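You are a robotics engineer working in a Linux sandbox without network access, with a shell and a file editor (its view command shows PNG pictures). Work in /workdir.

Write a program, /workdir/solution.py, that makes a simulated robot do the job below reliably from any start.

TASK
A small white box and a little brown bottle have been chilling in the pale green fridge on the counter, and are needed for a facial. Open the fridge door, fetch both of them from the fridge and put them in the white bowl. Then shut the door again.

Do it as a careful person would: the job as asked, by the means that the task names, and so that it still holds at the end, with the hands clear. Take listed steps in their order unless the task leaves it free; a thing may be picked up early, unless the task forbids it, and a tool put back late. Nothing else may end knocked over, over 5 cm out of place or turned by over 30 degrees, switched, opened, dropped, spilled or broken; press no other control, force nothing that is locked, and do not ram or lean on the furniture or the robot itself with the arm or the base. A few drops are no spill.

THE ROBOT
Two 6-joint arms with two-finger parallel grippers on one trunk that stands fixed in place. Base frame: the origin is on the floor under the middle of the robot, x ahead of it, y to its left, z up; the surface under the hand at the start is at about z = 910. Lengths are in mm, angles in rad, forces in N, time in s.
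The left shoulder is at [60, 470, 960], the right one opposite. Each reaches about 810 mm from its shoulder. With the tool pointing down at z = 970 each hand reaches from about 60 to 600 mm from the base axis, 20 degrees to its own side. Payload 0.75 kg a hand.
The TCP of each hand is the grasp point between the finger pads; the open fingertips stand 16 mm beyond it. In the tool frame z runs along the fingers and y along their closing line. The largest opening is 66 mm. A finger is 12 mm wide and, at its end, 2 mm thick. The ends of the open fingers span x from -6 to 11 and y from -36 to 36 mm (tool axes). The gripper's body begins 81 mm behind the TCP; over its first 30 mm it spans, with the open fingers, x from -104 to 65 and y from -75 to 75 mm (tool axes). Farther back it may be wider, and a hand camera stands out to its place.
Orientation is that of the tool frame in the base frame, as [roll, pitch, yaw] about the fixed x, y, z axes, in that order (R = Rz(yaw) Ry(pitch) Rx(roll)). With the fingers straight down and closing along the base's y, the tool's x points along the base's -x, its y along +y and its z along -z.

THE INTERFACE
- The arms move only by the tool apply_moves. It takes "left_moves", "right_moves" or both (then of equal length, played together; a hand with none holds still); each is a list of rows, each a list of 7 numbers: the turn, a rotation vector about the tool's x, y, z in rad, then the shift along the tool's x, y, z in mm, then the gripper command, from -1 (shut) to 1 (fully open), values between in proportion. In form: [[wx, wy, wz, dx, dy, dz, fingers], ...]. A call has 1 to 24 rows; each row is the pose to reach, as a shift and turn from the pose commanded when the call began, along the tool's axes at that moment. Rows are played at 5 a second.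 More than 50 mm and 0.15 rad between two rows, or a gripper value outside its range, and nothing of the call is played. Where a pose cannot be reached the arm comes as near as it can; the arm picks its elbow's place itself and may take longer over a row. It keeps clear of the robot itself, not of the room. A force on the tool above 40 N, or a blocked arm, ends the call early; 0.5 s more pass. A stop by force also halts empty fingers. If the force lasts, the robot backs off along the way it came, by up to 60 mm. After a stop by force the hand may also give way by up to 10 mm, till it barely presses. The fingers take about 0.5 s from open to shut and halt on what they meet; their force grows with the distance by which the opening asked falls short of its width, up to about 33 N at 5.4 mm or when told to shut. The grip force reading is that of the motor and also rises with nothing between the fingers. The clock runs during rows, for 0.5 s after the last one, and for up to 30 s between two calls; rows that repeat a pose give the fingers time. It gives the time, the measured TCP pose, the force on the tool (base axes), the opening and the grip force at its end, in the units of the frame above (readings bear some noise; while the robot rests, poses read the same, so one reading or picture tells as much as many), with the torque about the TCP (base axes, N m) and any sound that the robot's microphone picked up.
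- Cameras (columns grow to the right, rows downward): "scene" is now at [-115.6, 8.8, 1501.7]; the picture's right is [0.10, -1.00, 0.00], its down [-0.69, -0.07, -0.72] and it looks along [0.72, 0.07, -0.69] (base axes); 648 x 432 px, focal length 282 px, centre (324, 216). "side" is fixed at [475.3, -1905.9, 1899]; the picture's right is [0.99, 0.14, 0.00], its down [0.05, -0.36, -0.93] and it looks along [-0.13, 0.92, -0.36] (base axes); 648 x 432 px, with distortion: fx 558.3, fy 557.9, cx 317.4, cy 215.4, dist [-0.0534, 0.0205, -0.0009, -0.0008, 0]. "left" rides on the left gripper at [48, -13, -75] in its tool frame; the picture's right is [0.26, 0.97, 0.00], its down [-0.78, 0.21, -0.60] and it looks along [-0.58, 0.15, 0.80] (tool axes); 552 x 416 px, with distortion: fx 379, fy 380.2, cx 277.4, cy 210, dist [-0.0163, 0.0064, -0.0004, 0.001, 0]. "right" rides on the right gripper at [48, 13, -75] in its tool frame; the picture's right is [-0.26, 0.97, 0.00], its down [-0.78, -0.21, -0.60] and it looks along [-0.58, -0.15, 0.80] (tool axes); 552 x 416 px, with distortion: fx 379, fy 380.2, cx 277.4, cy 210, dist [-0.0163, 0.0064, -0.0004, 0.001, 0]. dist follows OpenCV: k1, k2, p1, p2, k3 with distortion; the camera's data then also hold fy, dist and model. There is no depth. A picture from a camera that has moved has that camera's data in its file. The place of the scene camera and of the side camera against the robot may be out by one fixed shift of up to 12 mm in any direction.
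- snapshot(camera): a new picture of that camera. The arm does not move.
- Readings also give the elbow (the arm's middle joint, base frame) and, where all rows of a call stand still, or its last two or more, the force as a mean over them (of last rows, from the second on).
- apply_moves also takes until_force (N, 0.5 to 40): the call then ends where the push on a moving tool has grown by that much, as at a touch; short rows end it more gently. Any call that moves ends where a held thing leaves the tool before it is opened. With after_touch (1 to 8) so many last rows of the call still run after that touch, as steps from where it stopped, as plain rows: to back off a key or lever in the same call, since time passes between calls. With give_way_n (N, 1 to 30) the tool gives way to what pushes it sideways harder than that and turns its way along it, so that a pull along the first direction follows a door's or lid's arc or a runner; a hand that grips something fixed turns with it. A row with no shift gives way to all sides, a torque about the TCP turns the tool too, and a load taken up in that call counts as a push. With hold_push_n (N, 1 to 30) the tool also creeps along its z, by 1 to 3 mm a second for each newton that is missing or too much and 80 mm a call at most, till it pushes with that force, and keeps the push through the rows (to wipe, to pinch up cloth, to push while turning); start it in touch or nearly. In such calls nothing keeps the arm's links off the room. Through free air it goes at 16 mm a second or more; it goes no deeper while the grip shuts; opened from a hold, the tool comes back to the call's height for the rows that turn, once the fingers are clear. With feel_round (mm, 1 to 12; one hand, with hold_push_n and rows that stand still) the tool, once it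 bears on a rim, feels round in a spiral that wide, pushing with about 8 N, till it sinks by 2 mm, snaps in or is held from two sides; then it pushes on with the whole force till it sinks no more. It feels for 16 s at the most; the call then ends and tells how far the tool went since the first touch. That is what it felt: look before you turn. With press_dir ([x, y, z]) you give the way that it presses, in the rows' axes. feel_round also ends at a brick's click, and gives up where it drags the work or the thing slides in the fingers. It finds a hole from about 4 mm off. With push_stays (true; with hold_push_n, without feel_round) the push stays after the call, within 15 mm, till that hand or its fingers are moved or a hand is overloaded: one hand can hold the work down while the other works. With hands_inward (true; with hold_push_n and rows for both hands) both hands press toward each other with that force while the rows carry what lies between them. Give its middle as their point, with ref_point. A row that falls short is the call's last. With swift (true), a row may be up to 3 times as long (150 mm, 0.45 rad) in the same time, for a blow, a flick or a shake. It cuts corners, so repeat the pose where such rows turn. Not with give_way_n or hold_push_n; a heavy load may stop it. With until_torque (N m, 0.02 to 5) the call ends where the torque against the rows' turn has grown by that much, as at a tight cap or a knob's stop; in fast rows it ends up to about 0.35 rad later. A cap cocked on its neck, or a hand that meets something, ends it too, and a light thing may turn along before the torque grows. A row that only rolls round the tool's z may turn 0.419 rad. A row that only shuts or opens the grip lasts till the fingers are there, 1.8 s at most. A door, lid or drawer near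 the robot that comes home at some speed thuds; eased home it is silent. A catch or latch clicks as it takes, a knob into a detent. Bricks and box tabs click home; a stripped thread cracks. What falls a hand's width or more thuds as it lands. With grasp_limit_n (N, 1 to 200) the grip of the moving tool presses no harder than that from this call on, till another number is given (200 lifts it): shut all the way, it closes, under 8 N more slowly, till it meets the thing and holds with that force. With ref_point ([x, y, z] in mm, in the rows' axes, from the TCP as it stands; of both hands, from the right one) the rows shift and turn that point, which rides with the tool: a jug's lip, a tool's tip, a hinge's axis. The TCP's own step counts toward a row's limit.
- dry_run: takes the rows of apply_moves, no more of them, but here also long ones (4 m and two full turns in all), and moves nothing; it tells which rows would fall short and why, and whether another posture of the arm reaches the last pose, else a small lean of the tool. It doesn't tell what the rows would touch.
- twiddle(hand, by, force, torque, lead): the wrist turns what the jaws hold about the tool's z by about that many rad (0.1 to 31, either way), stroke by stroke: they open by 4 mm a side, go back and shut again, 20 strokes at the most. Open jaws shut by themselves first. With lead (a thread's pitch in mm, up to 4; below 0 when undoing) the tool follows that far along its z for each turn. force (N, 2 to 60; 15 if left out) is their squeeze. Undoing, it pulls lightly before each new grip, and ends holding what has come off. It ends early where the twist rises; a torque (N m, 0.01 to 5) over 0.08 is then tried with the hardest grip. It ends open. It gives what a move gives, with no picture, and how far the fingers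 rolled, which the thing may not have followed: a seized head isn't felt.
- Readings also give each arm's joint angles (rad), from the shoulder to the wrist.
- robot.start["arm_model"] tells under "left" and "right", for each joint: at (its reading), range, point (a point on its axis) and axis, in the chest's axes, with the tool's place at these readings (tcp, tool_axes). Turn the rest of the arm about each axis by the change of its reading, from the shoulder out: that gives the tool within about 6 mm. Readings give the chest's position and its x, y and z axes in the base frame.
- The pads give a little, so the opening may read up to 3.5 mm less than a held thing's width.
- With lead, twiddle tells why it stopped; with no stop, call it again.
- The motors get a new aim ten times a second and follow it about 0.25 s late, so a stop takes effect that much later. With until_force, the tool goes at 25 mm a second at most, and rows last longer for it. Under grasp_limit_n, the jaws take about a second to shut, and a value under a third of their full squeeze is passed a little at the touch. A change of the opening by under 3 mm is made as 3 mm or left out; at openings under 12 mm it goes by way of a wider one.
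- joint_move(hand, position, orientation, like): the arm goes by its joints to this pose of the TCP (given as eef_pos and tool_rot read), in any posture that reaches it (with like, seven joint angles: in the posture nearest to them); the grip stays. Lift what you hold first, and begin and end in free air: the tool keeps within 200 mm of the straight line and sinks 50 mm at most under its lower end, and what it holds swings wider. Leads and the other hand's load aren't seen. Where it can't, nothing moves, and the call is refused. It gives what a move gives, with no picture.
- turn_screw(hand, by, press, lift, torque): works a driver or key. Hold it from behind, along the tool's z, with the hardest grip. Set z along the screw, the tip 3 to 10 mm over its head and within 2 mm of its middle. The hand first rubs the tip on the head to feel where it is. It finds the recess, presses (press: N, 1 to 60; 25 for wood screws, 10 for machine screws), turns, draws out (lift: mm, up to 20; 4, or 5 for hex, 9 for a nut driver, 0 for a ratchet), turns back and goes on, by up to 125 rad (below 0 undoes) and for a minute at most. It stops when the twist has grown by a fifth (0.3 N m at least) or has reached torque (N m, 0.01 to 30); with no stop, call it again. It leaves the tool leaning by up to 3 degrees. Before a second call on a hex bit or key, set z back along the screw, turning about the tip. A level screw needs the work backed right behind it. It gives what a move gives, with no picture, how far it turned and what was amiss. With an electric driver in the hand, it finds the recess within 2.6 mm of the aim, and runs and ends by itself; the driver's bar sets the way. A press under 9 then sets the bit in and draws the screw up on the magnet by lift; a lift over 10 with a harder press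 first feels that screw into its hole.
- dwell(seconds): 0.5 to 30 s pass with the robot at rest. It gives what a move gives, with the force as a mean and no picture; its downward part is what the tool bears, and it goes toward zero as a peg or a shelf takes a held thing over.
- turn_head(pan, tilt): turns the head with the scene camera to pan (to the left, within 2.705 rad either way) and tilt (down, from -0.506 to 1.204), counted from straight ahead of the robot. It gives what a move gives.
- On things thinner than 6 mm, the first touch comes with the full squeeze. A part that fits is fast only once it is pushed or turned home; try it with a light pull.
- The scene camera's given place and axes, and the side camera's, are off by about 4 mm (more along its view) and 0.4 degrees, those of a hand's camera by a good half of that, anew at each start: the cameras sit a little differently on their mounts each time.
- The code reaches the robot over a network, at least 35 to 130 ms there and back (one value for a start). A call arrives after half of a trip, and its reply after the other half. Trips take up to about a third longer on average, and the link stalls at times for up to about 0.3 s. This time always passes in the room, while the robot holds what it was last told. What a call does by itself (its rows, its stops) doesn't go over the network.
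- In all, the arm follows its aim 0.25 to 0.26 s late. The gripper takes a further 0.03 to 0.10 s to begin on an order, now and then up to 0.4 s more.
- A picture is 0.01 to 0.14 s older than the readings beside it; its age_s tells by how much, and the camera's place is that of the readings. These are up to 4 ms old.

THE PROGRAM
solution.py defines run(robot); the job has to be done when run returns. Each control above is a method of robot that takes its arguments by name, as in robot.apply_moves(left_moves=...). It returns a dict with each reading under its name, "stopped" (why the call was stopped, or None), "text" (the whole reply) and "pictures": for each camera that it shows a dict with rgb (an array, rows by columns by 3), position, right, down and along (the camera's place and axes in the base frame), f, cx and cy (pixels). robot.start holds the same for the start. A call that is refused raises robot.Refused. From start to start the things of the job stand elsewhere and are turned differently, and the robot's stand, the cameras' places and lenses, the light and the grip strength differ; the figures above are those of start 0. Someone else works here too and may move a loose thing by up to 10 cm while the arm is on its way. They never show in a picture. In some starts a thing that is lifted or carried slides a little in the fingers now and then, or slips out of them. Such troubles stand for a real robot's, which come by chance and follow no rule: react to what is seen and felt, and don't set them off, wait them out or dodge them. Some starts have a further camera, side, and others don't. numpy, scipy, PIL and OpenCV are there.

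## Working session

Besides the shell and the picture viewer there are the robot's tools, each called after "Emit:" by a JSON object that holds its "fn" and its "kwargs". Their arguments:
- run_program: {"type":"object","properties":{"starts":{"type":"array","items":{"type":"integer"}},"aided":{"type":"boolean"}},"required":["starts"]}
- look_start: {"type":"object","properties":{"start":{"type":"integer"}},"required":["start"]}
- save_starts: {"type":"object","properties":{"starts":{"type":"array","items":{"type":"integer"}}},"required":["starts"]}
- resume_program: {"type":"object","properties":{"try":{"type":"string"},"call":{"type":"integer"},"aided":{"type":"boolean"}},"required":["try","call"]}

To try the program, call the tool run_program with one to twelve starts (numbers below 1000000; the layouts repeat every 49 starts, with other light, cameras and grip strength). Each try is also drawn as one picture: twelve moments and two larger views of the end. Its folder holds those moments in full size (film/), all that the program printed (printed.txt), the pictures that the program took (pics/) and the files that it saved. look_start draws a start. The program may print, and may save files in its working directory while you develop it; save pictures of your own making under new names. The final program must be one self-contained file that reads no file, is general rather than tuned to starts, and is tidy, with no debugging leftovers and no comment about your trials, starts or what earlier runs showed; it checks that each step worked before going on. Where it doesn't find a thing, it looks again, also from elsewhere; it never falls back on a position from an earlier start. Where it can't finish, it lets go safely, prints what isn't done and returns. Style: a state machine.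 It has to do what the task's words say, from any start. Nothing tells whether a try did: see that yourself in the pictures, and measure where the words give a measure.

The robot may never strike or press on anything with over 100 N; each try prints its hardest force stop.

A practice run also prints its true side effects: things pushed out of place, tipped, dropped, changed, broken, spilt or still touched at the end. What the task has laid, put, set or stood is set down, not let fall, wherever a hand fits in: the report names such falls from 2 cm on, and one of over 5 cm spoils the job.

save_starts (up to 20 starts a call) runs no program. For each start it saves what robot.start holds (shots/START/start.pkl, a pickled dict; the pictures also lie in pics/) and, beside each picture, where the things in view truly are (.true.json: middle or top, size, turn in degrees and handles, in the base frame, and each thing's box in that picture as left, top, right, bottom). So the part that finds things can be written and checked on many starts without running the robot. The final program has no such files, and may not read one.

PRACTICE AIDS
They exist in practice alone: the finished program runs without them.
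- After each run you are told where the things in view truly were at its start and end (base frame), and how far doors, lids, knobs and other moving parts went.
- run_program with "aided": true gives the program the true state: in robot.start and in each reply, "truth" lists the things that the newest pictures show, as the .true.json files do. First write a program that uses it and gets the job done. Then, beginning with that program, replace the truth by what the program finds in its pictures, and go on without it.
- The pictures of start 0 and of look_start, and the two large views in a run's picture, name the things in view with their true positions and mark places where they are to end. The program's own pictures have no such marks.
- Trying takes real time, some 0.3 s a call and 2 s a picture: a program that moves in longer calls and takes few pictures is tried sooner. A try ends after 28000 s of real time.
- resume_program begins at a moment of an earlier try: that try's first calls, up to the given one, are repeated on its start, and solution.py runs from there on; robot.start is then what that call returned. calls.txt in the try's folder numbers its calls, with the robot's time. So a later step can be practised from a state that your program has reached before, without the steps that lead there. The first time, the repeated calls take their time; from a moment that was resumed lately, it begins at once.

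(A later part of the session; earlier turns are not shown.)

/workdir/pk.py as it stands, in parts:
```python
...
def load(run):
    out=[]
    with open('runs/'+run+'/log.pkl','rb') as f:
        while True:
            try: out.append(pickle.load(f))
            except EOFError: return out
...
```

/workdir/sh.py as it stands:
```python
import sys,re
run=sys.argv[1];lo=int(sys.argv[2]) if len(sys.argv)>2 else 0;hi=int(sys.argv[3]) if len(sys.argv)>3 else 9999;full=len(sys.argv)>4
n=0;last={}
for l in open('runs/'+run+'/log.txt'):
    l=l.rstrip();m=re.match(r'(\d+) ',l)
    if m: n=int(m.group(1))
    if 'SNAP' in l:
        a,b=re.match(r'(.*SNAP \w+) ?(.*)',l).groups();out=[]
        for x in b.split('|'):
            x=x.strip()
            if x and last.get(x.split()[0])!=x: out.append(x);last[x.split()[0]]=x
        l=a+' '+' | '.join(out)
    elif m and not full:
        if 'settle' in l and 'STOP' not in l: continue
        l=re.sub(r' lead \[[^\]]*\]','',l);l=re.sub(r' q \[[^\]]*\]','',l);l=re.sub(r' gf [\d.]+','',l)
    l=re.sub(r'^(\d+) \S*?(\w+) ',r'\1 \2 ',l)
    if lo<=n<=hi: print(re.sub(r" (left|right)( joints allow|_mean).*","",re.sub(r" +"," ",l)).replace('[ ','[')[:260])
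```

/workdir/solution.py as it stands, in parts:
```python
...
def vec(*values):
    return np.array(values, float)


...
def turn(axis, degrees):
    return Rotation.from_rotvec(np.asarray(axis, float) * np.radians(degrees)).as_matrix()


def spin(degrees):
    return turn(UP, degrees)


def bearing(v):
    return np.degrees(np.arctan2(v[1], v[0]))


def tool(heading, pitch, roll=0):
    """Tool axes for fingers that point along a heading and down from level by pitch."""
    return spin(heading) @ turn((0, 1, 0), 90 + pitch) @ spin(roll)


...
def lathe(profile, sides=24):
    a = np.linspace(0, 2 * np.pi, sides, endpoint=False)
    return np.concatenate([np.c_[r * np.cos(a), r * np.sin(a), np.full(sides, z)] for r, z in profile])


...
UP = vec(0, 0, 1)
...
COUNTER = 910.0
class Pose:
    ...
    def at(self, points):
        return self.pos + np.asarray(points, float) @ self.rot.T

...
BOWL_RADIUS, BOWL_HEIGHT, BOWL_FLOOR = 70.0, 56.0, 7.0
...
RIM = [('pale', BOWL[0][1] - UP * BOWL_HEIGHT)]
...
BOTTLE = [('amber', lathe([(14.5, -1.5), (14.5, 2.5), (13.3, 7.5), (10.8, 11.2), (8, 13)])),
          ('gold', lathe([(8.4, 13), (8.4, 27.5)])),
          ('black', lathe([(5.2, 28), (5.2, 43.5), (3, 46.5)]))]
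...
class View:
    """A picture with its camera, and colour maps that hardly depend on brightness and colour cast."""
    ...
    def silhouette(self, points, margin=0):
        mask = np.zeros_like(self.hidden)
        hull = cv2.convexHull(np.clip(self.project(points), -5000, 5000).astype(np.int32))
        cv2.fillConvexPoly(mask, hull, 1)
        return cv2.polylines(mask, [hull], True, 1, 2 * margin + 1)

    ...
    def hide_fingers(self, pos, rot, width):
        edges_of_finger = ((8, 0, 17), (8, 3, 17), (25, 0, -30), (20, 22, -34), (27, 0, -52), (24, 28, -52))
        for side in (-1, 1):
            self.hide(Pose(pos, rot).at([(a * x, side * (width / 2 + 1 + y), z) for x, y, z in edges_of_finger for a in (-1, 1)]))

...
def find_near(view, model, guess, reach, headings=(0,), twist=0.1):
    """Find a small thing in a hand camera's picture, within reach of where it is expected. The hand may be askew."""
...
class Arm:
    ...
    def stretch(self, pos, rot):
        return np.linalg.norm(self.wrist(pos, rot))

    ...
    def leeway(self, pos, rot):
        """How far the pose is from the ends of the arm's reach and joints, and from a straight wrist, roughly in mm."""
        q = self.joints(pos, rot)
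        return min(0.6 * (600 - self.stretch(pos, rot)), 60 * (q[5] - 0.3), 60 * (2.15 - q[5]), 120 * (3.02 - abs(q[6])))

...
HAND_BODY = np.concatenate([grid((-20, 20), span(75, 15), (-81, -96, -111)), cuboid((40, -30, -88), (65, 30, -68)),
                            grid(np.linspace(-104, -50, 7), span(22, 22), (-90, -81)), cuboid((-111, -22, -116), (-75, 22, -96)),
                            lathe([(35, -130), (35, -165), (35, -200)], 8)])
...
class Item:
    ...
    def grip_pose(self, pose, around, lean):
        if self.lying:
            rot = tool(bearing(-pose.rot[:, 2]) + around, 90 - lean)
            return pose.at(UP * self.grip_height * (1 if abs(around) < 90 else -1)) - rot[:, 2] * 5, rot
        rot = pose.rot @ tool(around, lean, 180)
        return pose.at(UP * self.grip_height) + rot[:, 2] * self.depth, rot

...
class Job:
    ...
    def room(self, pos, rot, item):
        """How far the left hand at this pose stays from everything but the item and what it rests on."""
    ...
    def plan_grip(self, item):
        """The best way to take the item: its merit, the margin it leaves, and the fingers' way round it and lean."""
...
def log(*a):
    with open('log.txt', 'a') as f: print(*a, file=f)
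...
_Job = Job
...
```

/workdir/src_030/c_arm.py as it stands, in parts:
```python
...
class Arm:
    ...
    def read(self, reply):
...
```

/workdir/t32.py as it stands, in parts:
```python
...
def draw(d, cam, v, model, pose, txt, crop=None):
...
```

View /workdir/m.png

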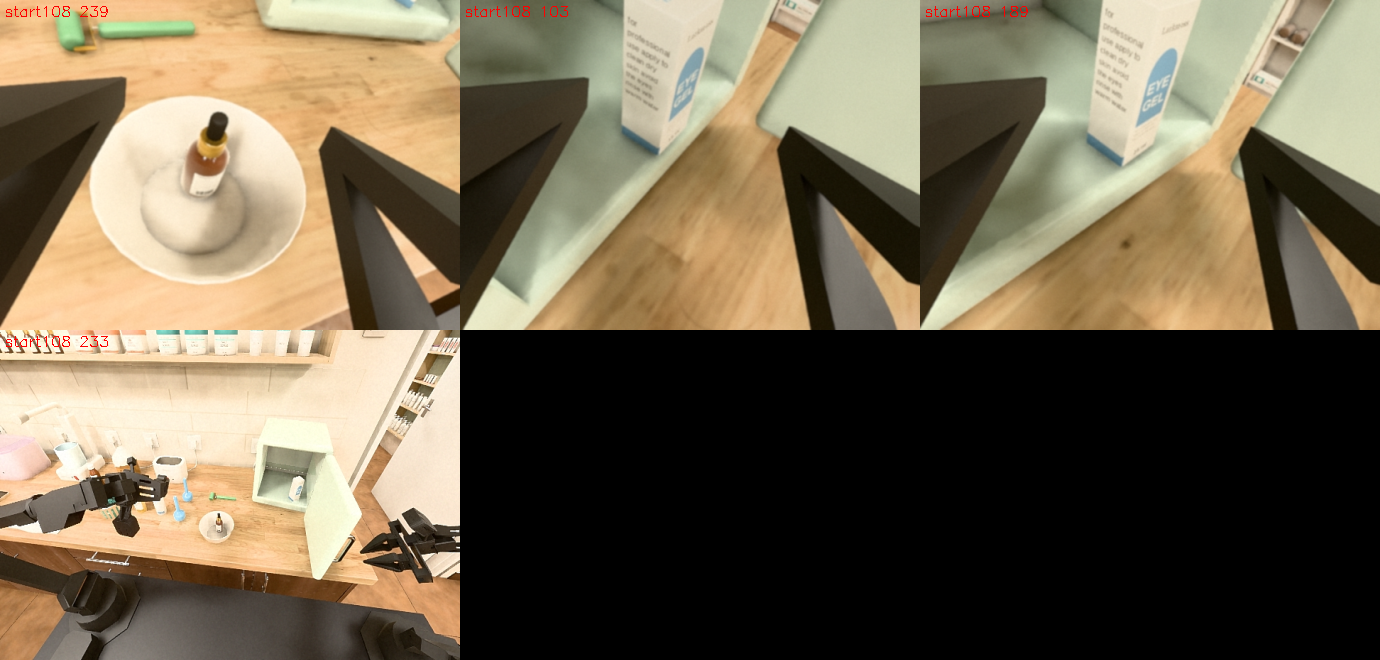

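```bash
cd /workdir; cat pk.py | head -30; cat > t40.py <<'E'
import glob,pickle,re,sys
import numpy as np,cv2
import solution as S
out=[]
for d in sorted(glob.glob('runs/0[123][0-9]_start*')):
    if int(d[5:8])<19: continue
    try: f=open(d+'/log.pkl','rb')
    except: continue
    while True:
        try: tag,cam,x=pickle.load(f)
        except Exception: break
        if cam=='left' and 'sight_bowl' in tag and 'bowl' in x['TR']:
            T=x['TR'];b=np.array(T['bowl']['centre'],float)
            inb={k:(k in T and np.linalg.norm(np.array(T[k]['centre'][:2])-b[:2])<60 and T[k]['centre'][2]<990) for k in ('box','bottle')}
            out.append((d[5:],x['n'],x['pictures']['left'],x['arms']['left'],b,inb,{k:T.get(k) for k in ('box','bottle')}))
pickle.dump(out,open('bowlpics.pkl','wb'));print(len(out),sum(o[5]['box'] for o in out),sum(o[5]['bottle'] for o in out))
E
python3 t40.py
```

```text
import pickle,sys,cv2,numpy as np
def load(run):
    out=[]
    with open('runs/'+run+'/log.pkl','rb') as f:
        while True:
            try: out.append(pickle.load(f))
            except EOFError: return out
if __name__=='__main__':
    ims=[]
    for a in sys.argv[1:]:
        run,ns=a.split(':'); L=load(run)
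        for n in ns.split(','):
            tag,cam,d=next(x for x in L if x[2]['n']==int(n))
            im=cv2.resize(np.asarray(d['pictures'][cam]['rgb'])[:,:,::-1].copy(),(460,330),interpolation=cv2.INTER_AREA)
            cv2.putText(im,run[4:]+' '+n,(4,16),0,0.5,(0,0,255),1); ims.append(im)
    while len(ims)%3: ims.append(ims[0]*0)
    cv2.imwrite('m.png',np.vstack([np.hstack(ims[i:i+3]) for i in range(0,len(ims),3)]))
244 47 125
```

```bash
cd /workdir; cat > t41.py <<'E'
import pickle,numpy as np,cv2
import solution as S
from solution import *
D=pickle.load(open('bowlpics.pkl','rb'));out=[]
for run,n,pic,arm,b,inb,T in D:
    v=View(pic);v.hide_fingers(*arm[:3])
    rim,q=find_near(v,RIM,Pose(vec(b[0],b[1],COUNTER+BOWL_HEIGHT)),45)
    out.append((rim.pos,rim.rot,q))
pickle.dump(out,open('bowlrims.pkl','wb'))
E
time python3 t41.py
cat > t42.py <<'E'
import pickle,numpy as np,cv2
from solution import *
D=pickle.load(open('bowlpics.pkl','rb'));R=pickle.load(open('bowlrims.pkl','rb'))
rows=[]
for (run,n,pic,arm,b,inb,T),(p,r,q) in zip(D,R):
    if q<0.6: continue
    v=View(pic);v.hide_fingers(*arm[:3]);rim=Pose(p,r)
    inner=v.silhouette(rim.at(RIM[0][1]*(0.94,0.94,1)))>v.hidden
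    c=v.colour-np.median(v.colour[inner],axis=0)
    cool=c[...,2]-c[...,0];red=c[...,0]-c[...,1];light=c.mean(2)
    rows.append((run,n,inb['box'],inb['bottle'],(inner&(v.maps['blue']>0.6)).sum(),[(inner&(cool>t)&(red<-t/3)).sum() for t in (0.25,0.35,0.45)],(inner&(v.maps['amber']>0.6)).sum(),[(inner&(red>t)).sum() for t in (0.15,0.22,0.3)],T['box'] and T['box'].get('tilt'),T['bottle'] and T['bottle'].get('tilt')))
f=lambda r:print(r[0],r[1],r[2],r[3],r[4],*r[5],'|',r[6],*r[7],r[8],r[9])
print('box out, top');[f(r) for r in sorted([r for r in rows if not r[2]],key=lambda r:-r[5][0])[:8]]
print('box in, low');[f(r) for r in sorted([r for r in rows if r[2]],key=lambda r:r[5][1])[:8]]
print('bottle out, top');[f(r) for r in sorted([r for r in rows if not r[3]],key=lambda r:-r[7][0])[:8]]
print('bottle in, low');[f(r) for r in sorted([r for r in rows if r[3]],key=lambda r:r[7][1])[:12]]
E
python3 t42.py
```

```text
box out, top
019_start1 7 False False 0 0 0 0 | 0 0 0 0 None None
019_start1 65 False True 0 0 0 0 | 1985 2328 1468 1002 0 0
019_start10 7 False False 1106 0 0 0 | 0 0 0 0 None None
019_start10 61 False True 0 0 0 0 | 1135 2392 1314 810 0 0
019_start2 7 False False 0 0 0 0 | 0 0 0 0 None None
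019_start2 63 False True 0 0 0 0 | 2675 3019 1828 1186 0 0
019_start26 7 False False 3548 0 0 0 | 1 3 0 0 None None
019_start26 93 False True 0 0 0 0 | 2188 2501 1385 1027 0 0
box in, low
019_start10 97 True True 744 705 0 0 | 947 1365 886 717 48 42
020_start10 110 True True 13524 670 169 0 | 14 32 0 0 0 0
027_start142 142 True True 6929 962 321 67 | 41 196 37 0 0 0
020_start44 111 True True 14428 1024 364 42 | 1 42 0 0 0 0
031_start142 148 True True 6631 1011 378 104 | 74 272 59 0 0 0
030_start142 137 True True 5144 1833 672 0 | 954 1793 1220 964 59 24
031_start127 212 True False 1336 1211 683 0 | 0 0 0 0 0 90
027_start127 131 True True 5536 1331 886 421 | 42 29 0 0 0 0
bottle out, top
025_start14 8 False False 0 0 0 0 | 9 719 0 0 None None
019_start3 7 False False 8804 0 0 0 | 111 124 67 0 None None
019_start5 7 False False 795 0 0 0 | 29 42 3 0 None None
019_start48 7 False False 9503 0 0 0 | 8 19 0 0 None None
020_start5 8 False False 0 0 0 0 | 1 19 0 0 None None
019_start26 7 False False 3548 0 0 0 | 1 3 0 0 None None
027_start106 8 False False 0 0 0 0 | 0 3 0 0 None None
028_start106 8 False False 0 0 0 0 | 0 3 0 0 None None
bottle in, low
019_start1 94 True True 2349 2543 1929 1444 | 538 72 0 0 0 0
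019_start2 93 True True 1969 2257 1595 1041 | 760 89 0 0 0 0
019_start29 96 True True 1681 1670 1087 515 | 183 0 0 0 0 0
019_start3 95 True True 2171 2336 1927 1464 | 808 41 0 0 0 0
019_start4 96 True True 6628 2144 1605 1165 | 0 6 0 0 0 0
020_start10 110 True True 13524 670 169 0 | 14 32 0 0 0 0
020_start15 116 True True 2032 1328 962 530 | 230 31 0 0 0 0
020_start44 111 True True 14428 1024 364 42 | 1 42 0 0 0 0
020_start46 101 True True 1518 1627 1136 369 | 350 8 0 0 0 0
020_start57 138 True True 1901 1949 1456 972 | 322 17 0 0 0 0
020_start85 117 True True 1905 1916 1376 911 | 404 73 0 0 0 0
020_start89 132 True True 1809 1869 1353 880 | 653 245 0 0 0 0
real	0m33.014s
user	0m31.217s
sys	0m3.339s
```

```bash
cd /workdir; grep -h "plan box" runs/*_start{10,108,29,127,44,142}/log.txt; cat > t43.py <<'E'
import pickle,numpy as np
from solution import *
import solution as S
class R:
    start=pickle.load(open('shots/0/start.pkl','rb'))
def mk(fr,yaw,bowl,box,shift):
    j=S._Job(R());j.fridge=Pose(vec(*fr,910),spin(yaw));j.bowl=Pose(vec(*bowl,910));j.angle=95;j.item_shift=vec(*shift)
    it=j.items[1];it.pose=Pose(vec(*box,1010.5),j.fridge.rot);return j,it
for args in (((620.5,-160.7),-1.8,(351,122),(503.8,-181),(-2,21,-4)),((620,-150),0,(351,122),(500,-170),(0,0,0)),((670,-100),0,(400,170),(550,-120),(0,0,0))):
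    j,it=mk(*args);print(args,j.plan_grip(it))
    for a in range(-55,-24,5):
        o=[]
        for lean in (7.5,10,15,20,25):
            pos,rot=it.grip_pose(it.pose,a,lean)
            o.append('%4.0f/%3.0f/%3.0f/%3.0f'%(j.left.stretch(pos+j.item_shift,rot),j.left.leeway(pos+j.item_shift,rot),min(j.room(pos-rot[:,2]*b,rot,it) for b in range(0,70,10)),BOWL_FLOOR + it.half_height + it.grip_height + (HAND_BODY @ tool(0, lean, 180)[2]).min()))
        print(a,*o)
E
python3 t43.py
```

```text
   plan box merit -6.4 -50 20.0 room -3 stretch 607
   plan box merit -6.3 -50 20.0 room -3 stretch 607
   plan box merit -1.7 -40 17.5 room 5 stretch 595
   plan box merit -4.8 -60 20.0 room -3 stretch 605
   plan box merit -20.4 -50 10.0 room 2 stretch 616
   plan box merit -22.8 -50 7.5 room 4 stretch 616
   plan box merit -100.0 175 75.0 room -12 stretch 910
   plan box merit -3.8 -40 15.0 room 4 stretch 595
   plan box merit 8.6 -25 20.0 room 10 stretch 583
   plan box merit -0.3 -40 17.5 room 4 stretch 593
   plan box merit -3.6 -45 20.0 room -1 stretch 601
   plan box merit -3.9 -45 17.5 room 1 stretch 599
   plan box merit -4.1 -45 17.5 room 1 stretch 598
   plan box merit -3.5 -45 20.0 room -1 stretch 601
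((620.5, -160.7), -1.8, (351, 122), (503.8, -181), (-2, 21, -4)) (np.float64(-5.481631796179476), np.float64(-3.292852936990812), -50, np.float64(20.0))
-55  587/-14/-12/ -5  590/-10/-12/  0  597/  0/-12/ 11  605/ -5/-11/ 22  615/ -9/-12/ 33
-50  587/-12/ -4/ -5  590/ -9/ -5/  0  597/  1/ -4/ 11  605/ -3/ -5/ 22  616/ -9/ -5/ 33
-45  589/ -6/  3/ -5  592/ -4/  3/  0  599/  1/ -0/ 11  607/ -4/ -3/ 22  618/-11/ -4/ 33
-40  593/  1/ 11/ -5  596/  2/  8/  0  603/ -2/  5/ 11  611/ -7/ -0/ 22  621/-13/ -4/ 33
-35  599/  1/ 15/ -5  602/ -1/ 13/  0  608/ -5/  8/ 11  617/-10/  3/ 22  626/-16/ -2/ 33
-30  607/ -4/ 17/ -5  609/ -6/ 15/  0  616/ -9/ 10/ 11  624/-14/  5/ 22  633/-20/  0/ 33
-25  616/ -9/ 18/ -5  618/-11/ 16/  0  624/-15/ 12/ 11  632/-19/  7/ 22  641/-25/  3/ 33
((620, -150), 0, (351, 122), (500, -170), (0, 0, 0)) (np.float64(-9.261560568480661), np.float64(-3.0631052131828254), -60, np.float64(15.0))
-55  594/-11/-12/ -5  597/ -8/-12/  0  604/-11/-12/ 11  613/-12/-11/ 22  623/-14/-12/ 33
-50  596/ -7/ -4/ -5  598/ -3/ -4/  0  605/ -3/ -4/ 11  614/ -8/ -4/ 22  624/-15/ -5/ 33
-45  599/ -1/  3/ -5  601/ -1/  3/  0  608/ -5/  3/ 11  617/-10/ -1/ 22  627/-16/ -4/ 33
-40  604/ -2/ 12/ -5  606/ -4/ 12/  0  613/ -8/  8/ 11  621/-13/  2/ 22  631/-19/ -2/ 33
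-35  610/ -6/ 17/ -5  613/ -8/ 15/  0  619/-12/  9/ 11  628/-17/  3/ 22  637/-22/ -1/ 33
-30  618/-11/ 18/ -5  621/-13/ 16/  0  627/-16/ 11/ 11  635/-21/  7/ 22  644/-27/  2/ 33
-25  628/-17/ 19/ -5  631/-18/ 17/  0  637/-22/ 13/ 11  644/-27/  9/ 22  653/-32/  4/ 33
((670, -100), 0, (400, 170), (550, -120), (0, 0, 0)) (np.float64(-4.7731885064951545), np.float64(-0.05025859423797101), -45, np.float64(17.5))
-55  586/-11/-12/ -5  589/ -8/-12/  0  596/  1/-12/ 11  604/ -3/-11/ 22  615/ -9/-12/ 33
-50  585/-15/ -4/ -5  588/-10/ -4/  0  595/-12/ -4/ 11  604/-13/ -4/ 22  614/-13/ -5/ 33
-45  586/-10/  3/ -5  589/ -7/  3/  0  596/  2/  3/ 11  605/ -3/ -1/ 22  615/ -9/ -4/ 33
-40  589/ -3/ 12/ -5  592/ -1/ 12/  0  599/  1/  8/ 11  607/ -4/  2/ 22  618/-11/ -2/ 33
-35  594/  4/ 17/ -5  597/  2/ 15/  0  603/ -2/  9/ 11  612/ -7/  3/ 22  622/-13/ -1/ 33
-30  600/ -0/ 18/ -5  603/ -2/ 16/  0  610/ -6/ 11/ 11  618/-11/  7/ 22  627/-16/  2/ 33
-25  609/ -5/ 19/ -5  611/ -7/ 17/  0  618/-11/ 13/ 11  625/-15/  9/ 22  635/-21/  4/ 33
```

```bash
cd /workdir; grep -h "out of reach" runs/030_start{106,142}/log.txt | cut -c1-420; python3 sh.py 031_start127 66 135 | cut -c1-240
```

```text
50 open_door.leave_handle.grip l t51 at [ 424.7  118.  1052.9] err [ -0.5  -0.2 -13.5] lead [0.  0.  8.3] F [ 4.6 -3.   3.9] w 32.3 gf 0.0 q [0.8, 0.01, 0.0, 1.84, -0.21, 0.4, 0.24]  left_mean force: [3.53, -2.57, 2.92] left hand out of reach, approached as far as the arm can: row 1 (row 1: the arm can't take that pose from this posture; short by 0.0 mm and 0.052 rad) right_mean force: [0.18, -0.55, -0.05] left joint
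154 shut_door.leave_handle.grip r t183 at [ 470.8    1.7 1060.7] err [-2.3 -2.1  2.7] lead [-0.  -0.  -1.5] F [-1.5  0.1 -0.2] w 31.7 gf 0.0 q [1.06, 0.44, 0.0, 1.39, -1.36, 0.7, 1.55]  left_mean force: [-2.92, 0.04, -3.85] right_mean force: [-0.66, -0.1, -0.57] right hand out of reach, approached as far as the arm can: row 1 (row 1: the arm can't take that pose from this posture; short by 0.0 mm and 0.052 rad) right
66 overview SNAP scene door [358, -220, 1070] 96.3 | bottle [548, -47, 1005] 88.0 | box [545, -112, 1010] 88.0
 see_bowl [411.7 189.2 910. ] q1.00 s0.70
 see_cabinet [668.9 -101.7 910. ] -2.3 q0.80 s0.54
 see_in_fridge bottle [554.9 -52.1 1004.5] s0.57
 see_in_fridge box [548.2 -117.9 1010.5] s0.54
== pick
 plan bottle merit 4.1 -15 27.5 room 6 stretch 591
67 pick l t78 at [457.8 -31.4 1066.2] err [-1.1 -0.7 -7.1] F [-9.9 16.3 -1.8] w 65.7
70 look SNAP left fridge [666, -96, 1065] -92.0
 item [-14.8 -3.7 2.3] [1.2 5.4 -0. ] q0.81
71 pick l t82 at [498.2 -42.1 1051.4] err [0. 1.1 0.5] F [-14.3 23. -5.2] w 65.7
72 look SNAP left 
 item [-16.3 -2.3 2.9] [1.1 4.9 0. ] q0.72
73 pick l t84 at [522.3 -49.4 1038.6] err [0.3 0.3 0.9] F [-16.4 26.8 -6.2] w 45.6
74 look SNAP left 
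 item [-16.5 -2. 3.6] [0.3 3.1 -0.1] q0.69
75 pick l t85 at [541.6 -56.5 1027. ] err [-0.7 -0.8 -0.1] F [-14.2 21. -3. ] w 45.6
76 grip l t87 at [542.6 -56.3 1026.7] err [0.3 -0.6 -0.4] F [-7.4 9.8 0. ] w 12.9
== lift
77 carry l t88 at [540.7 -53.5 1055.6] err [1. 1.4 -1.5] F [-18.2 28.6 -7.1] w 12.9
78 carry l t90 at [527.4 -50.3 1055.4] err [6.3 -1.2 -13.7] F [18.9 -29.8 7.1] w 12.9
79 carry l t92 at [462.6 -32.7 1079.5] err [5. -3.4 -17.6] F [3.9 -5.7 2.9] w 0.0 STOP stopped in row 5 (left hand): the held thing left the tool; the commanded pose is now the measured one
!! lift: the bottle slipped out of the fingers
== find_item
80 grip l t93 at [462.3 -32.7 1079. ] err [0.5 1.3 11.8] F [-6.6 12.8 -4.9] w 46.5
81 withdraw l t94 at [388.9 -15.2 1134.8] err [2.4 -3.2 -5.2] F [0.3 1.7 -9.4] w 46.5
82 withdraw l t96 at [316.4 195.2 1195.5] err [0.9 -0.8 15.5] F [4.2 -10. 6.8] w 46.5
83 travel l t97 at [281. 300.9 1206.9] err [1. 0.9 6.9] F [5.2 -7. 8.7] w 46.5
84 overview SNAP scene bottle [440, -79, 924] -20.0 90
 see_bowl [411.7 189.2 910. ] q1.00 s0.70
 see_cabinet [668.9 -102.1 910. ] -2.3 q0.90 s0.52
 see_in_fridge bottle [633.7 -178.8 1004.5] s0.13
 see_in_fridge box [548.1 -118.2 1010.5] s0.54
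== search
85 sight_bowl l t99 at [352.6 197.1 1085. ] err [-1.1 0.9 11.5] F [-1.8 -1.8 6.7] w 66.0
86 overview SNAP scene 
 see_bowl [411.6 187.8 910. ] q0.94 s0.57
87 look SNAP left 
 spot_bowl [-13.8 -4. 4.2] [-1.6 -0.2 0. ] q1.00
 marks bottle 0
88 withdraw l t101 at [274.4 218.2 1139.2] err [-0. 2.8 -0.8] F [2.5 -0.5 -9.2] w 66.0
89 travel l t102 at [278.5 298.6 1200.8] err [-1.5 -1.4 0.8] F [-1.2 -1.9 -9.9] w 66.0
90 overview SNAP scene 
 see_anywhere bottle False True 614 [444. -84. 924.5] [-0.3 -1. 0. ] s0.37 q0.83
 see_anywhere bottle False False 562 [372. -104. 956.5] [0. 0. 1.] s0.13 q0.34
 see_anywhere bottle True True 792 [560.5 -9.6 972.5] [0.3 -1. 0. ] s0.04 q0.15
 see_anywhere bottle True False 499 [535.9 -24.6 1004.5] [0. 0. 1.] s0.01 q0.00
91 travel l t103 at [278.5 299.6 1201.5] err [-1.5 -0.4 1.5] F [0.3 -1.6 -9. ] w 66.0
== pick
 plan bottle merit -15.4 -160 35.0 room 16 stretch 571
92 pick l t109 at [427.5 -4.1 1030.2] err [-0. 2.1 16.1] F [4.4 -3.8 7. ] w 66.0
95 look SNAP left 
 item [2.4 -14.8 -19.6] [-7.1 0.3 -6.9] q0.42
!! pick: the bottle isn't where it seemed to be
== find_item
96 grip l t112 at [427.8 -6.6 1013.8] err [0.3 -0.4 -0.3] F [4.5 -3.8 5.1] w 66.0
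97 withdraw l t114 at [420.5 45.2 1135.7] err [-2.5 -0. -4.3] F [-18.6 14.3 -13.4] w 66.0
98 withdraw l t116 at [331.4 214.5 1171.7] err [3.7 -0.6 -8.3] F [11.1 -6.9 9.1] w 66.0
99 joint_move l t118 at [280.1 296.8 1199.5] err [-47.6 81.7 19.5] F [2.2 -8.6 9.4] w 66.0
100 overview SNAP scene 
 see_bowl [411.6 189.2 910. ] q1.00 s0.70
 see_cabinet [669.1 -101.9 910. ] -2.3 q0.89 s0.52
 see_in_fridge bottle [634. -178.6 1004.5] s0.13
 see_in_fridge box [548.3 -118.1 1010.5] s0.54
== search
101 sight_bowl l t120 at [353.7 195.9 1077.2] err [-0.4 0.1 3. ] F [-2.1 -1.8 7.1] w 66.0
102 overview SNAP scene 
 see_bowl [411.9 187.8 910. ] q0.94 s0.56
103 look SNAP left 
 spot_bowl [-14. -3.9 4.3] [-1.6 -0.2 0. ] q1.00
 marks bottle 0
104 withdraw l t122 at [274.5 214.6 1130.6] err [-0.3 -0.4 -9.4] F [2.4 -0.3 -9.4] w 66.0
105 travel l t124 at [279.7 298.2 1194.3] err [-0.3 -1.8 -5.7] F [-0.6 -0.3 -9.2] w 66.0
106 overview SNAP scene 
 see_anywhere bottle False True 295 [396. -120. 924.5] [1. 0. 0.] s0.16 q0.40
 see_anywhere bottle False False 560 [372. -104. 956.5] [0. 0. 1.] s0.13 q0.33
 see_anywhere bottle True True 779 [560.7 -9.5 972.5] [0.3 -1. 0. ] s0.04 q0.15
 see_anywhere bottle True False 486 [535.7 -32.6 1004.5] [0. 0. 1.] s0.01 q0.00
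107 look_at l t126 at [401.4 -2.7 1148.7] err [-2. -0.2 -8.7] F [-7.4 16.4 -5.3] w 66.0
108 look SNAP left 
 see_anywhere bottle False True 2071 [426. -163.9 928.8] [-0.3 1. 0. ] s0.25 q0.16
 see_anywhere bottle False False 2354 [402. -91.9 960.8] [0. 0. 1.] s0.24 q0.15
 see_anywhere bottle True True 1969 [706.3 -23.7 976.8] [1. 0. 0.] s0.29 q0.26
 see_anywhere bottle True False 2069 [638.7 -13. 1008.8] [0. 0. 1.] s0.20 q0.19
109 look_at l t128 at [354.3 -8.2 1125. ] err [2.2 -5.3 -24.5] F [0.6 -2.6 -5.1] w 66.0
110 look SNAP left 
 see_anywhere bottle False True 4691 [434. -159.9 928.8] [-0.3 1. 0. ] s0.27 q0.10
 see_anywhere bottle False False 4547 [402. -87.9 960.8] [0. 0. 1.] s0.20 q0.16
 see_anywhere bottle True True 134 [546.1 -25.4 976.8] [-0.5 0.9 0. ] s0.06 q0.13
111 look_at l t131 at [344.2 114.8 1138.9] err [0.4 -5.5 -10.6] F [5. -14.7 6.2] w 66.0
112 look SNAP left 
 see_anywhere bottle False True 5489 [462. -115.9 928.8] [-0.9 -0.5 0. ] s0.28 q0.17
 see_anywhere bottle False False 4899 [406. -71.9 960.8] [0. 0. 1.] s0.23 q0.27
 see_anywhere bottle True True 150 [521.8 -32.4 976.8] [-0.7 -0.7 0. ] s0.04 q0.02
113 look_at l t133 at [335.1 234.1 1144.5] err [1.9 -4.8 -5. ] F [5.6 -11.1 6.5] w 66.0
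114 look SNAP left 
 see_anywhere bottle False True 4299 [466. -67.9 928.8] [-0.5 0.9 0. ] s0.35 q0.32
 see_anywhere bottle False False 4056 [434. -3.9 960.8] [0. 0. 1.] s0.25 q0.21
 see_anywhere bottle True True 377 [558.8 -9.9 976.8] [0.5 -0.9 0. ] s0.05 q0.05
 see_anywhere bottle True False 120 [531. -4.7 1008.8] [0. 0. 1.] s0.00 q0.00
!! search: I can't find the bottle
== find_item
115 grip l t134 at [335. 234.5 1144.1] err [1.8 -4.4 -5.4] F [5.1 -10.1 4.5] w 66.0
116 withdraw l t136 at [262.5 251.7 1209.1] err [0.9 -4.7 -7. ] F [2.5 0.1 -9.2] w 66.0
117 travel l t137 at [279. 294.2 1198.1] err [-1. -5.8 -1.9] F [0.3 -10.6 9.3] w 66.0
118 overview SNAP scene 
 see_bowl [411.7 189.2 910. ] q1.00 s0.70
 see_cabinet [668.9 -102. 910. ] -2.3 q0.89 s0.52
 see_in_fridge bottle [637.8 -178.8 1004.5] s0.14
 see_in_fridge box [548.2 -118.2 1010.5] s0.54
== search
119 sight_bowl l t139 at [354. 195.5 1077.6] err [0. -0.5 3.3] F [-1.3 -3.2 6.7] w 66.0
120 overview SNAP scene 
 see_bowl [411.8 187.8 910. ] q0.94 s0.56
121 look SNAP left 
 spot_bowl [-13.8 -3.8 4.1] [-1.7 -0.2 0. ] q1.00
 marks bottle 0
122 withdraw l t141 at [275.2 214. 1132.1] err [0.5 -1.1 -7.9] F [2.2 -0.2 -8.9] w 66.0
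123 travel l t142 at [278.5 294.1 1191.9] err [-1.5 -5.9 -8.1] F [0.5 -1. -9.3] w 66.0
124 overview SNAP scene 
 see_anywhere bottle False True 605 [444. -84. 924.5] [-0.3 -1. 0. ] s0.38 q0.81
 see_anywhere bottle False False 556 [372. -104. 956.5] [0. 0. 1.] s0.12 q0.31
 see_anywhere bottle True True 792 [575.4 -38.2 972.5] [-0.7 0.7 0. ] s0.04 q0.14
 see_anywhere bottle True False 499 [539.7 -28.8 1004.5] [0. 0. 1.] s0.01 q0.00
125 travel l t143 at [278.6 295.4 1192.7] err [-1.4 -4.6 -7.3] F [0.2 -1.3 -8.5] w 66.0
== pick
 plan bottle merit -15.5 -160 35.0 room 16 stretch 571
126 pick l t148 at [428.8 -4.5 1013.7] err [1.3 1.7 -0.4] F [3.9 -3.8 7.2] w 66.0
127 look SNAP left door [358, -220, 1070] 96.2
 item [2.8 -12.9 -17.7] [-4.3 5.7 -7.3] q0.39
!! pick: the bottle isn't where it seemed to be
== find_item
128 grip l t150 at [428.4 -4.7 1012.1] err [0.9 1.5 -2. ] F [0.9 0.3 4. ] w 66.0
129 withdraw l t152 at [421. 45.5 1134.3] err [-2. 0.3 -5.7] F [-21. 15.7 -15.3] w 66.0
130 withdraw l t154 at [334.6 210.6 1172.8] err [6.9 -4.5 -7.2] F [11.1 -8.5 8.7] w 66.0
131 joint_move l t156 at [280.9 297. 1199.2] err [-46.8 81.9 19.2] F [3.5 -8.5 10.4] w 66.0
132 overview SNAP scene 
 see_bowl [411.7 189.2 910. ] q1.00 s0.70
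 see_cabinet [669. -102. 910.] -2.3 q0.88 s0.52
 see_in_fridge bottle [633.8 -178.7 1004.5] s0.13
 see_in_fridge box [548.2 -118.1 1010.5] s0.54
== search
133 sight_bowl l t158 at [353. 194.8 1079.5] err [-1.1 -1.2 5.4] F [-0.2 -2.6 7.9] w 66.0
134 overview SNAP scene 
 see_bowl [411.8 187.7 910. ] q0.97 s0.56
135 look SNAP left 
 spot_bowl [-14.1 -3.6 4.2] [-1.7 -0.2 0. ] q1.00
 marks bottle 0
```

```bash
cd /workdir; python3 pk.py 031_start127:72,74,90,95,110,127
```

```text
(no output)
```

View /workdir/m.png

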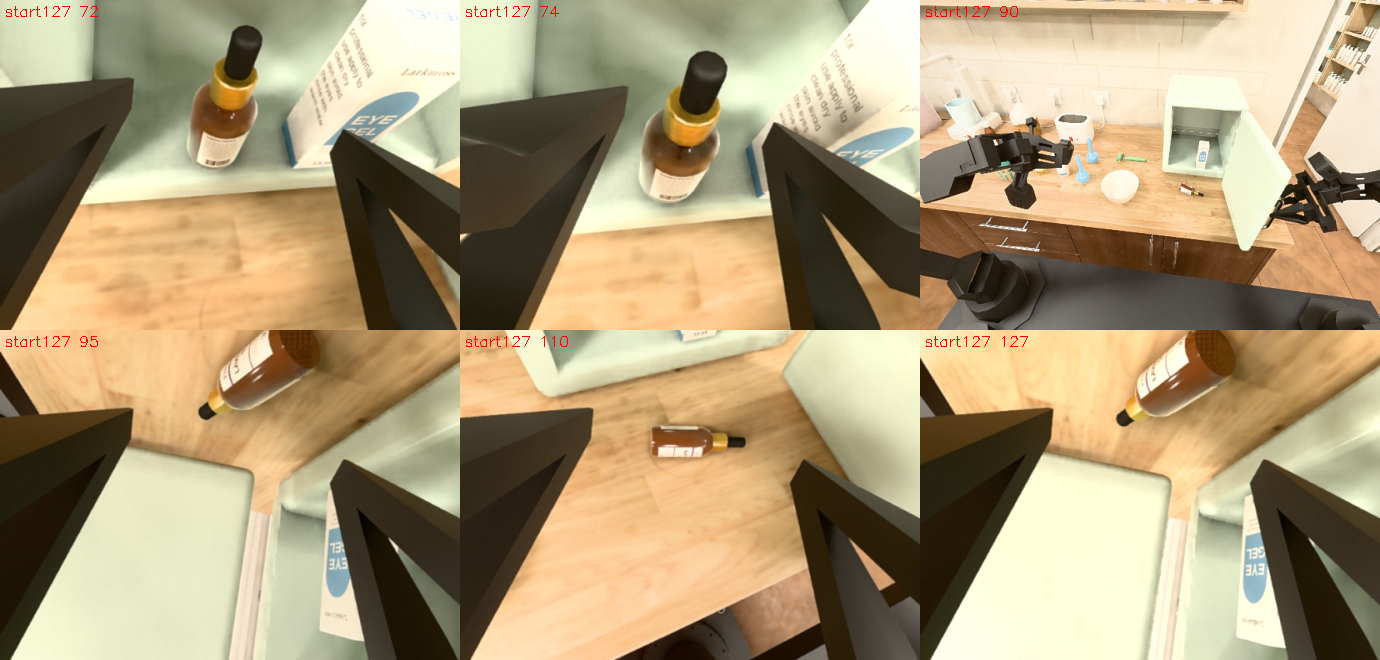

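```bash
cd /workdir; cat > t44.py <<'E'
import glob,pickle,re,sys
import numpy as np,cv2
out=[]
for d in sorted(glob.glob('runs/0[123][0-9]_start*')):
    if int(d[5:8])<19: continue
    try: f=open(d+'/log.pkl','rb')
    except: continue
    L=open(d+'/log.txt').read()
    while True:
        try: tag,cam,x=pickle.load(f)
        except Exception: break
        T=x['TR'].get('bottle')
        if cam=='left' and T and T.get('tilt',0)>60 and ('pick' in tag or 'search' in tag) and 'sight_bowl' not in tag:
            pre=L[:L.index('\n%d %s SNAP'%(x['n'],tag))]
            if 'pick' in tag and re.findall(r'plan (\w+) merit',pre)[-1]!='bottle': continue
            lead=re.findall(r'see_anywhere bottle \w+ True \d+ \[(.*?)\] \[(.*?)\] s(\S+) q(\S+)',pre)
            c=np.array(T['centre'],float)
            lead=[(np.array(a.split(),float),np.array(b.split(),float)) for a,b,s,q in lead if np.linalg.norm(np.array(a.split(),float)-c)<25 and float(q)>0.5]
            sh=np.array(re.findall(r'spot_bowl \[(.*?)\]',pre)[-1].split(),float)
            if lead: out.append((d[5:],x['n'],tag,x['pictures']['left'],x['arms']['left'],c,lead[-1],sh))
pickle.dump(out,open('lyingpics.pkl','wb'));print(len(out),[(o[0],o[1],o[2][:6]) for o in out])
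E
python3 t44.py; sed -n 1,25p t32.py
```

```text
33 [('024_start1', 86, 'pick.l'), ('024_start1', 89, 'pick.l'), ('024_start1', 93, 'pick.l'), ('024_start2', 83, 'pick.l'), ('024_start2', 86, 'pick.l'), ('024_start2', 90, 'pick.l'), ('025_start0', 87, 'pick.l'), ('025_start0', 89, 'pick.l'), ('025_start0', 91, 'pick.l'), ('025_start23', 89, 'pick.l'), ('025_start23', 92, 'pick.l'), ('025_start23', 95, 'pick.l'), ('025_start23', 117, 'pick.l'), ('025_start23', 119, 'pick.l'), ('025_start23', 121, 'pick.l'), ('027_start102', 92, 'pick.l'), ('027_start102', 95, 'pick.l'), ('027_start102', 98, 'pick.l'), ('031_start127', 95, 'pick.l'), ('031_start127', 108, 'search'), ('031_start127', 110, 'search'), ('031_start127', 112, 'search'), ('031_start127', 114, 'search'), ('031_start127', 127, 'pick.l'), ('031_start127', 140, 'search'), ('031_start127', 142, 'search'), ('031_start127', 144, 'search'), ('031_start127', 146, 'search'), ('031_start127', 159, 'pick.l'), ('031_start127', 172, 'search'), ('031_start127', 174, 'search'), ('031_start127', 176, 'search'), ('031_start127', 178, 'search')]
import sys, glob, re, pickle, numpy as np, cv2
import solution as S
from solution import *
from pk import load
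def true_handle(d):
    t = d['TR']['door']; a = t.get('now') or 0
    rot = spin(a); c = np.array(t['centre'], float)
    hinge = c - rot @ vec(13, 133, 160)
    return Pose(hinge + rot @ BAR, rot)
def mkview(cam, d):
    v = View(d['pictures'][cam]); p, r, w, q = d['arms'][cam]; v.hide_fingers(p, r, w); return v
def draw(d, cam, v, model, pose, txt, crop=None):
    im = np.asarray(d['pictures'][cam]['rgb'])[:, :, ::-1].copy()
    s = 2; im = cv2.resize(im, None, fx=s, fy=s, interpolation=cv2.INTER_CUBIC)
    pts, nrm, tg, st, seen = edges(v, model, pose, 2.5)
    uv = v.project(pose.at(pts)); ok = (st > 0.4) & (abs(((uv - tg) * nrm).sum(1)) < 1.5)
    for p, o in zip(uv, ok): cv2.circle(im, tuple(int(x) for x in (p + .5) * s), 1, (0, 160, 0) if o else (0, 0, 255), -1)
    if crop:
        c = ((v.project(pose.pos) + .5) * s).astype(int); x0 = int(np.clip(c[0] - crop[0] // 2, 0, im.shape[1] - crop[0])); y0 = int(np.clip(c[1] - crop[1] // 2, 0, im.shape[0] - crop[1]))
        im = im[y0:y0 + crop[1], x0:x0 + crop[0]].copy()
    cv2.putText(im, txt, (4, 16), 0, 0.5, (255, 0, 0), 1); return im
if __name__ == '__main__':
    ims = []
    for a in sys.argv[1:]:
        run, ns = a.split(':'); L = load(run)
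```

```bash
cd /workdir; cat > t45.py <<'E'
import pickle,numpy as np,cv2,sys
from solution import *
from t32 import draw
D=pickle.load(open('lyingpics.pkl','rb'))
BODY=lathe([(13.5,-46.5),(14.5,-45),(14.5,2.5),(13.3,7.5),(10.8,11.2),(8,13)])
def glass(v):
    r,g,b=np.moveaxis(v.colour,-1,0);light=(r+g+b)/3
    wood=(r-b>np.percentile(r-b,50))&(light>np.percentile(light,30))
    light,cool,red=(m-np.median(m[wood]) for m in (light,b-r,r-g))
    return np.clip(np.maximum(3*(red+0.25*cool)-0.6*light,2.5*cool),0,1)
M={'old':BOTTLE,'base':BOTTLE+[('amber',lathe([(14,-46.5),(14.5,-42)]))],'body':[('glass',BODY)]+BOTTLE[1:]}
ims=[]
for run,n,tag,pic,arm,c,(p,ax),sh in D:
    if run=='031_start127' and n>127: continue
    v=View(pic);v.hide_fingers(*arm[:3]);v.maps['glass']=glass(v)
    g=Pose(p+sh,spin(bearing(ax))@turn((0,1,0),90));o=[]
    for k,m in M.items():
        pose,q=find_near(v,m,g,45,(0,-12,12),10);o.append('%s %s %4.0f q%.2f'%(k,np.round(pose.at(UP*0)-c-sh),bearing(pose.rot[:,2]),q))
    print(run,n,*o,sep=' | ')
    ims.append(cv2.resize(draw({'pictures':{'left':pic}},'left',v,m,pose,'%s %d'%(run,n)),(368,277),interpolation=cv2.INTER_AREA))
while len(ims)%5: ims.append(ims[0]*0)
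cv2.imwrite('m.png',np.vstack([np.hstack(ims[i:i+5]) for i in range(0,len(ims),5)]))
E
python3 t45.py
```

```text
024_start1 | 86 | old [-0. 26. -6.]  126 q0.69 | base [  3.  24. -12.]  128 q0.52 | body [-2. 28. -6.]  128 q0.68
024_start1 | 89 | old [-0. 22. -7.]  127 q0.61 | base [-0. 23. -7.]  127 q0.47 | body [-1. 23. -5.]  127 q0.61
024_start1 | 93 | old [-1. 23. -4.]  127 q0.57 | base [-1. 23. -4.]  127 q0.45 | body [-1. 23. -4.]  126 q0.60
024_start2 | 83 | old [18. 16.  4.] -174 q0.61 | base [17. 16.  4.] -174 q0.50 | body [14. 16.  7.] -174 q0.61
024_start2 | 86 | old [12. 13.  3.] -175 q0.58 | base [12. 13.  4.] -175 q0.45 | body [ 9. 13.  3.] -173 q0.57
024_start2 | 90 | old [ 9. 11.  3.] -175 q0.54 | base [10. 11.  2.] -175 q0.43 | body [ 8. 11.  2.] -174 q0.56
025_start0 | 87 | old [15.  2. -3.]  159 q0.69 | base [15.  2. -3.]  159 q0.55 | body [16.  5. -6.]  164 q0.67
025_start0 | 89 | old [13.  2. -4.]  160 q0.70 | base [13.  3. -4.]  160 q0.53 | body [13.  5. -5.]  164 q0.70
025_start0 | 91 | old [11.  3. -6.]  160 q0.59 | base [12.  3. -5.]  159 q0.48 | body [11.  5. -6.]  164 q0.62
025_start23 | 89 | old [ 11. -15.  18.]   94 q0.70 | base [ 11. -17.  18.]   94 q0.51 | body [ 12. -18.  16.]   94 q0.70
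025_start23 | 92 | old [ 11. -13.  16.]   94 q0.69 | base [ 11. -13.  16.]   94 q0.52 | body [ 11. -12.  14.]   94 q0.65
025_start23 | 95 | old [ 11. -11.  15.]   94 q0.66 | base [ 11. -11.  15.]   94 q0.57 | body [ 12. -10.  14.]   95 q0.63
025_start23 | 117 | old [  2. -18.   4.]   93 q0.59 | base [  2. -18.   5.]   93 q0.57 | body [  1. -12.  12.]   92 q0.68
025_start23 | 119 | old [  3. -11.   5.]   94 q0.55 | base [  4. -13.   6.]   94 q0.49 | body [  3. -11.  10.]   93 q0.66
025_start23 | 121 | old [  4. -11.   5.]   94 q0.56 | base [ 3. -9. 16.]   93 q0.45 | body [  4. -10.   9.]   94 q0.59
027_start102 | 92 | old [-4. 10.  4.]  174 q0.68 | base [-2.  9.  0.]  173 q0.52 | body [-9. 11.  6.]  172 q0.66
027_start102 | 95 | old [-9. 10.  3.]  173 q0.58 | base [-9. 10.  3.]  172 q0.46 | body [-11.   9.   5.]  171 q0.44
027_start102 | 98 | old [-9. 11.  3.]  173 q0.55 | base [-9. 11.  3.]  173 q0.42 | body [-10.  10.   5.]  171 q0.40
031_start127 | 95 | old [ 20. -16. -24.] -112 q0.42 | base [15.  8. -4.] -106 q0.34 | body [ 22. -18. -22.] -114 q0.47
031_start127 | 108 | old [  6. -18. -15.] -112 q0.57 | base [  6. -17. -12.] -113 q0.59 | body [  6. -16. -10.] -113 q0.67
031_start127 | 110 | old [11. -8. -6.] -111 q0.62 | base [12. -9. -7.] -111 q0.63 | body [ 8. -7.  3.] -107 q0.75
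031_start127 | 112 | old [12. -9.  3.] -108 q0.53 | base [ 16. -13.  -2.] -112 q0.56 | body [ 8.  0. 17.] -107 q0.72
031_start127 | 114 | old [35. 26.  4.]  -95 q0.46 | base [ 6.  9. 27.] -113 q0.44 | body [17. -5. 14.] -107 q0.83
031_start127 | 127 | old [ 20. -16. -23.] -111 q0.39 | base [ 19. -11. -18.] -110 q0.31 | body [15. -1. -6.] -103 q0.48
```

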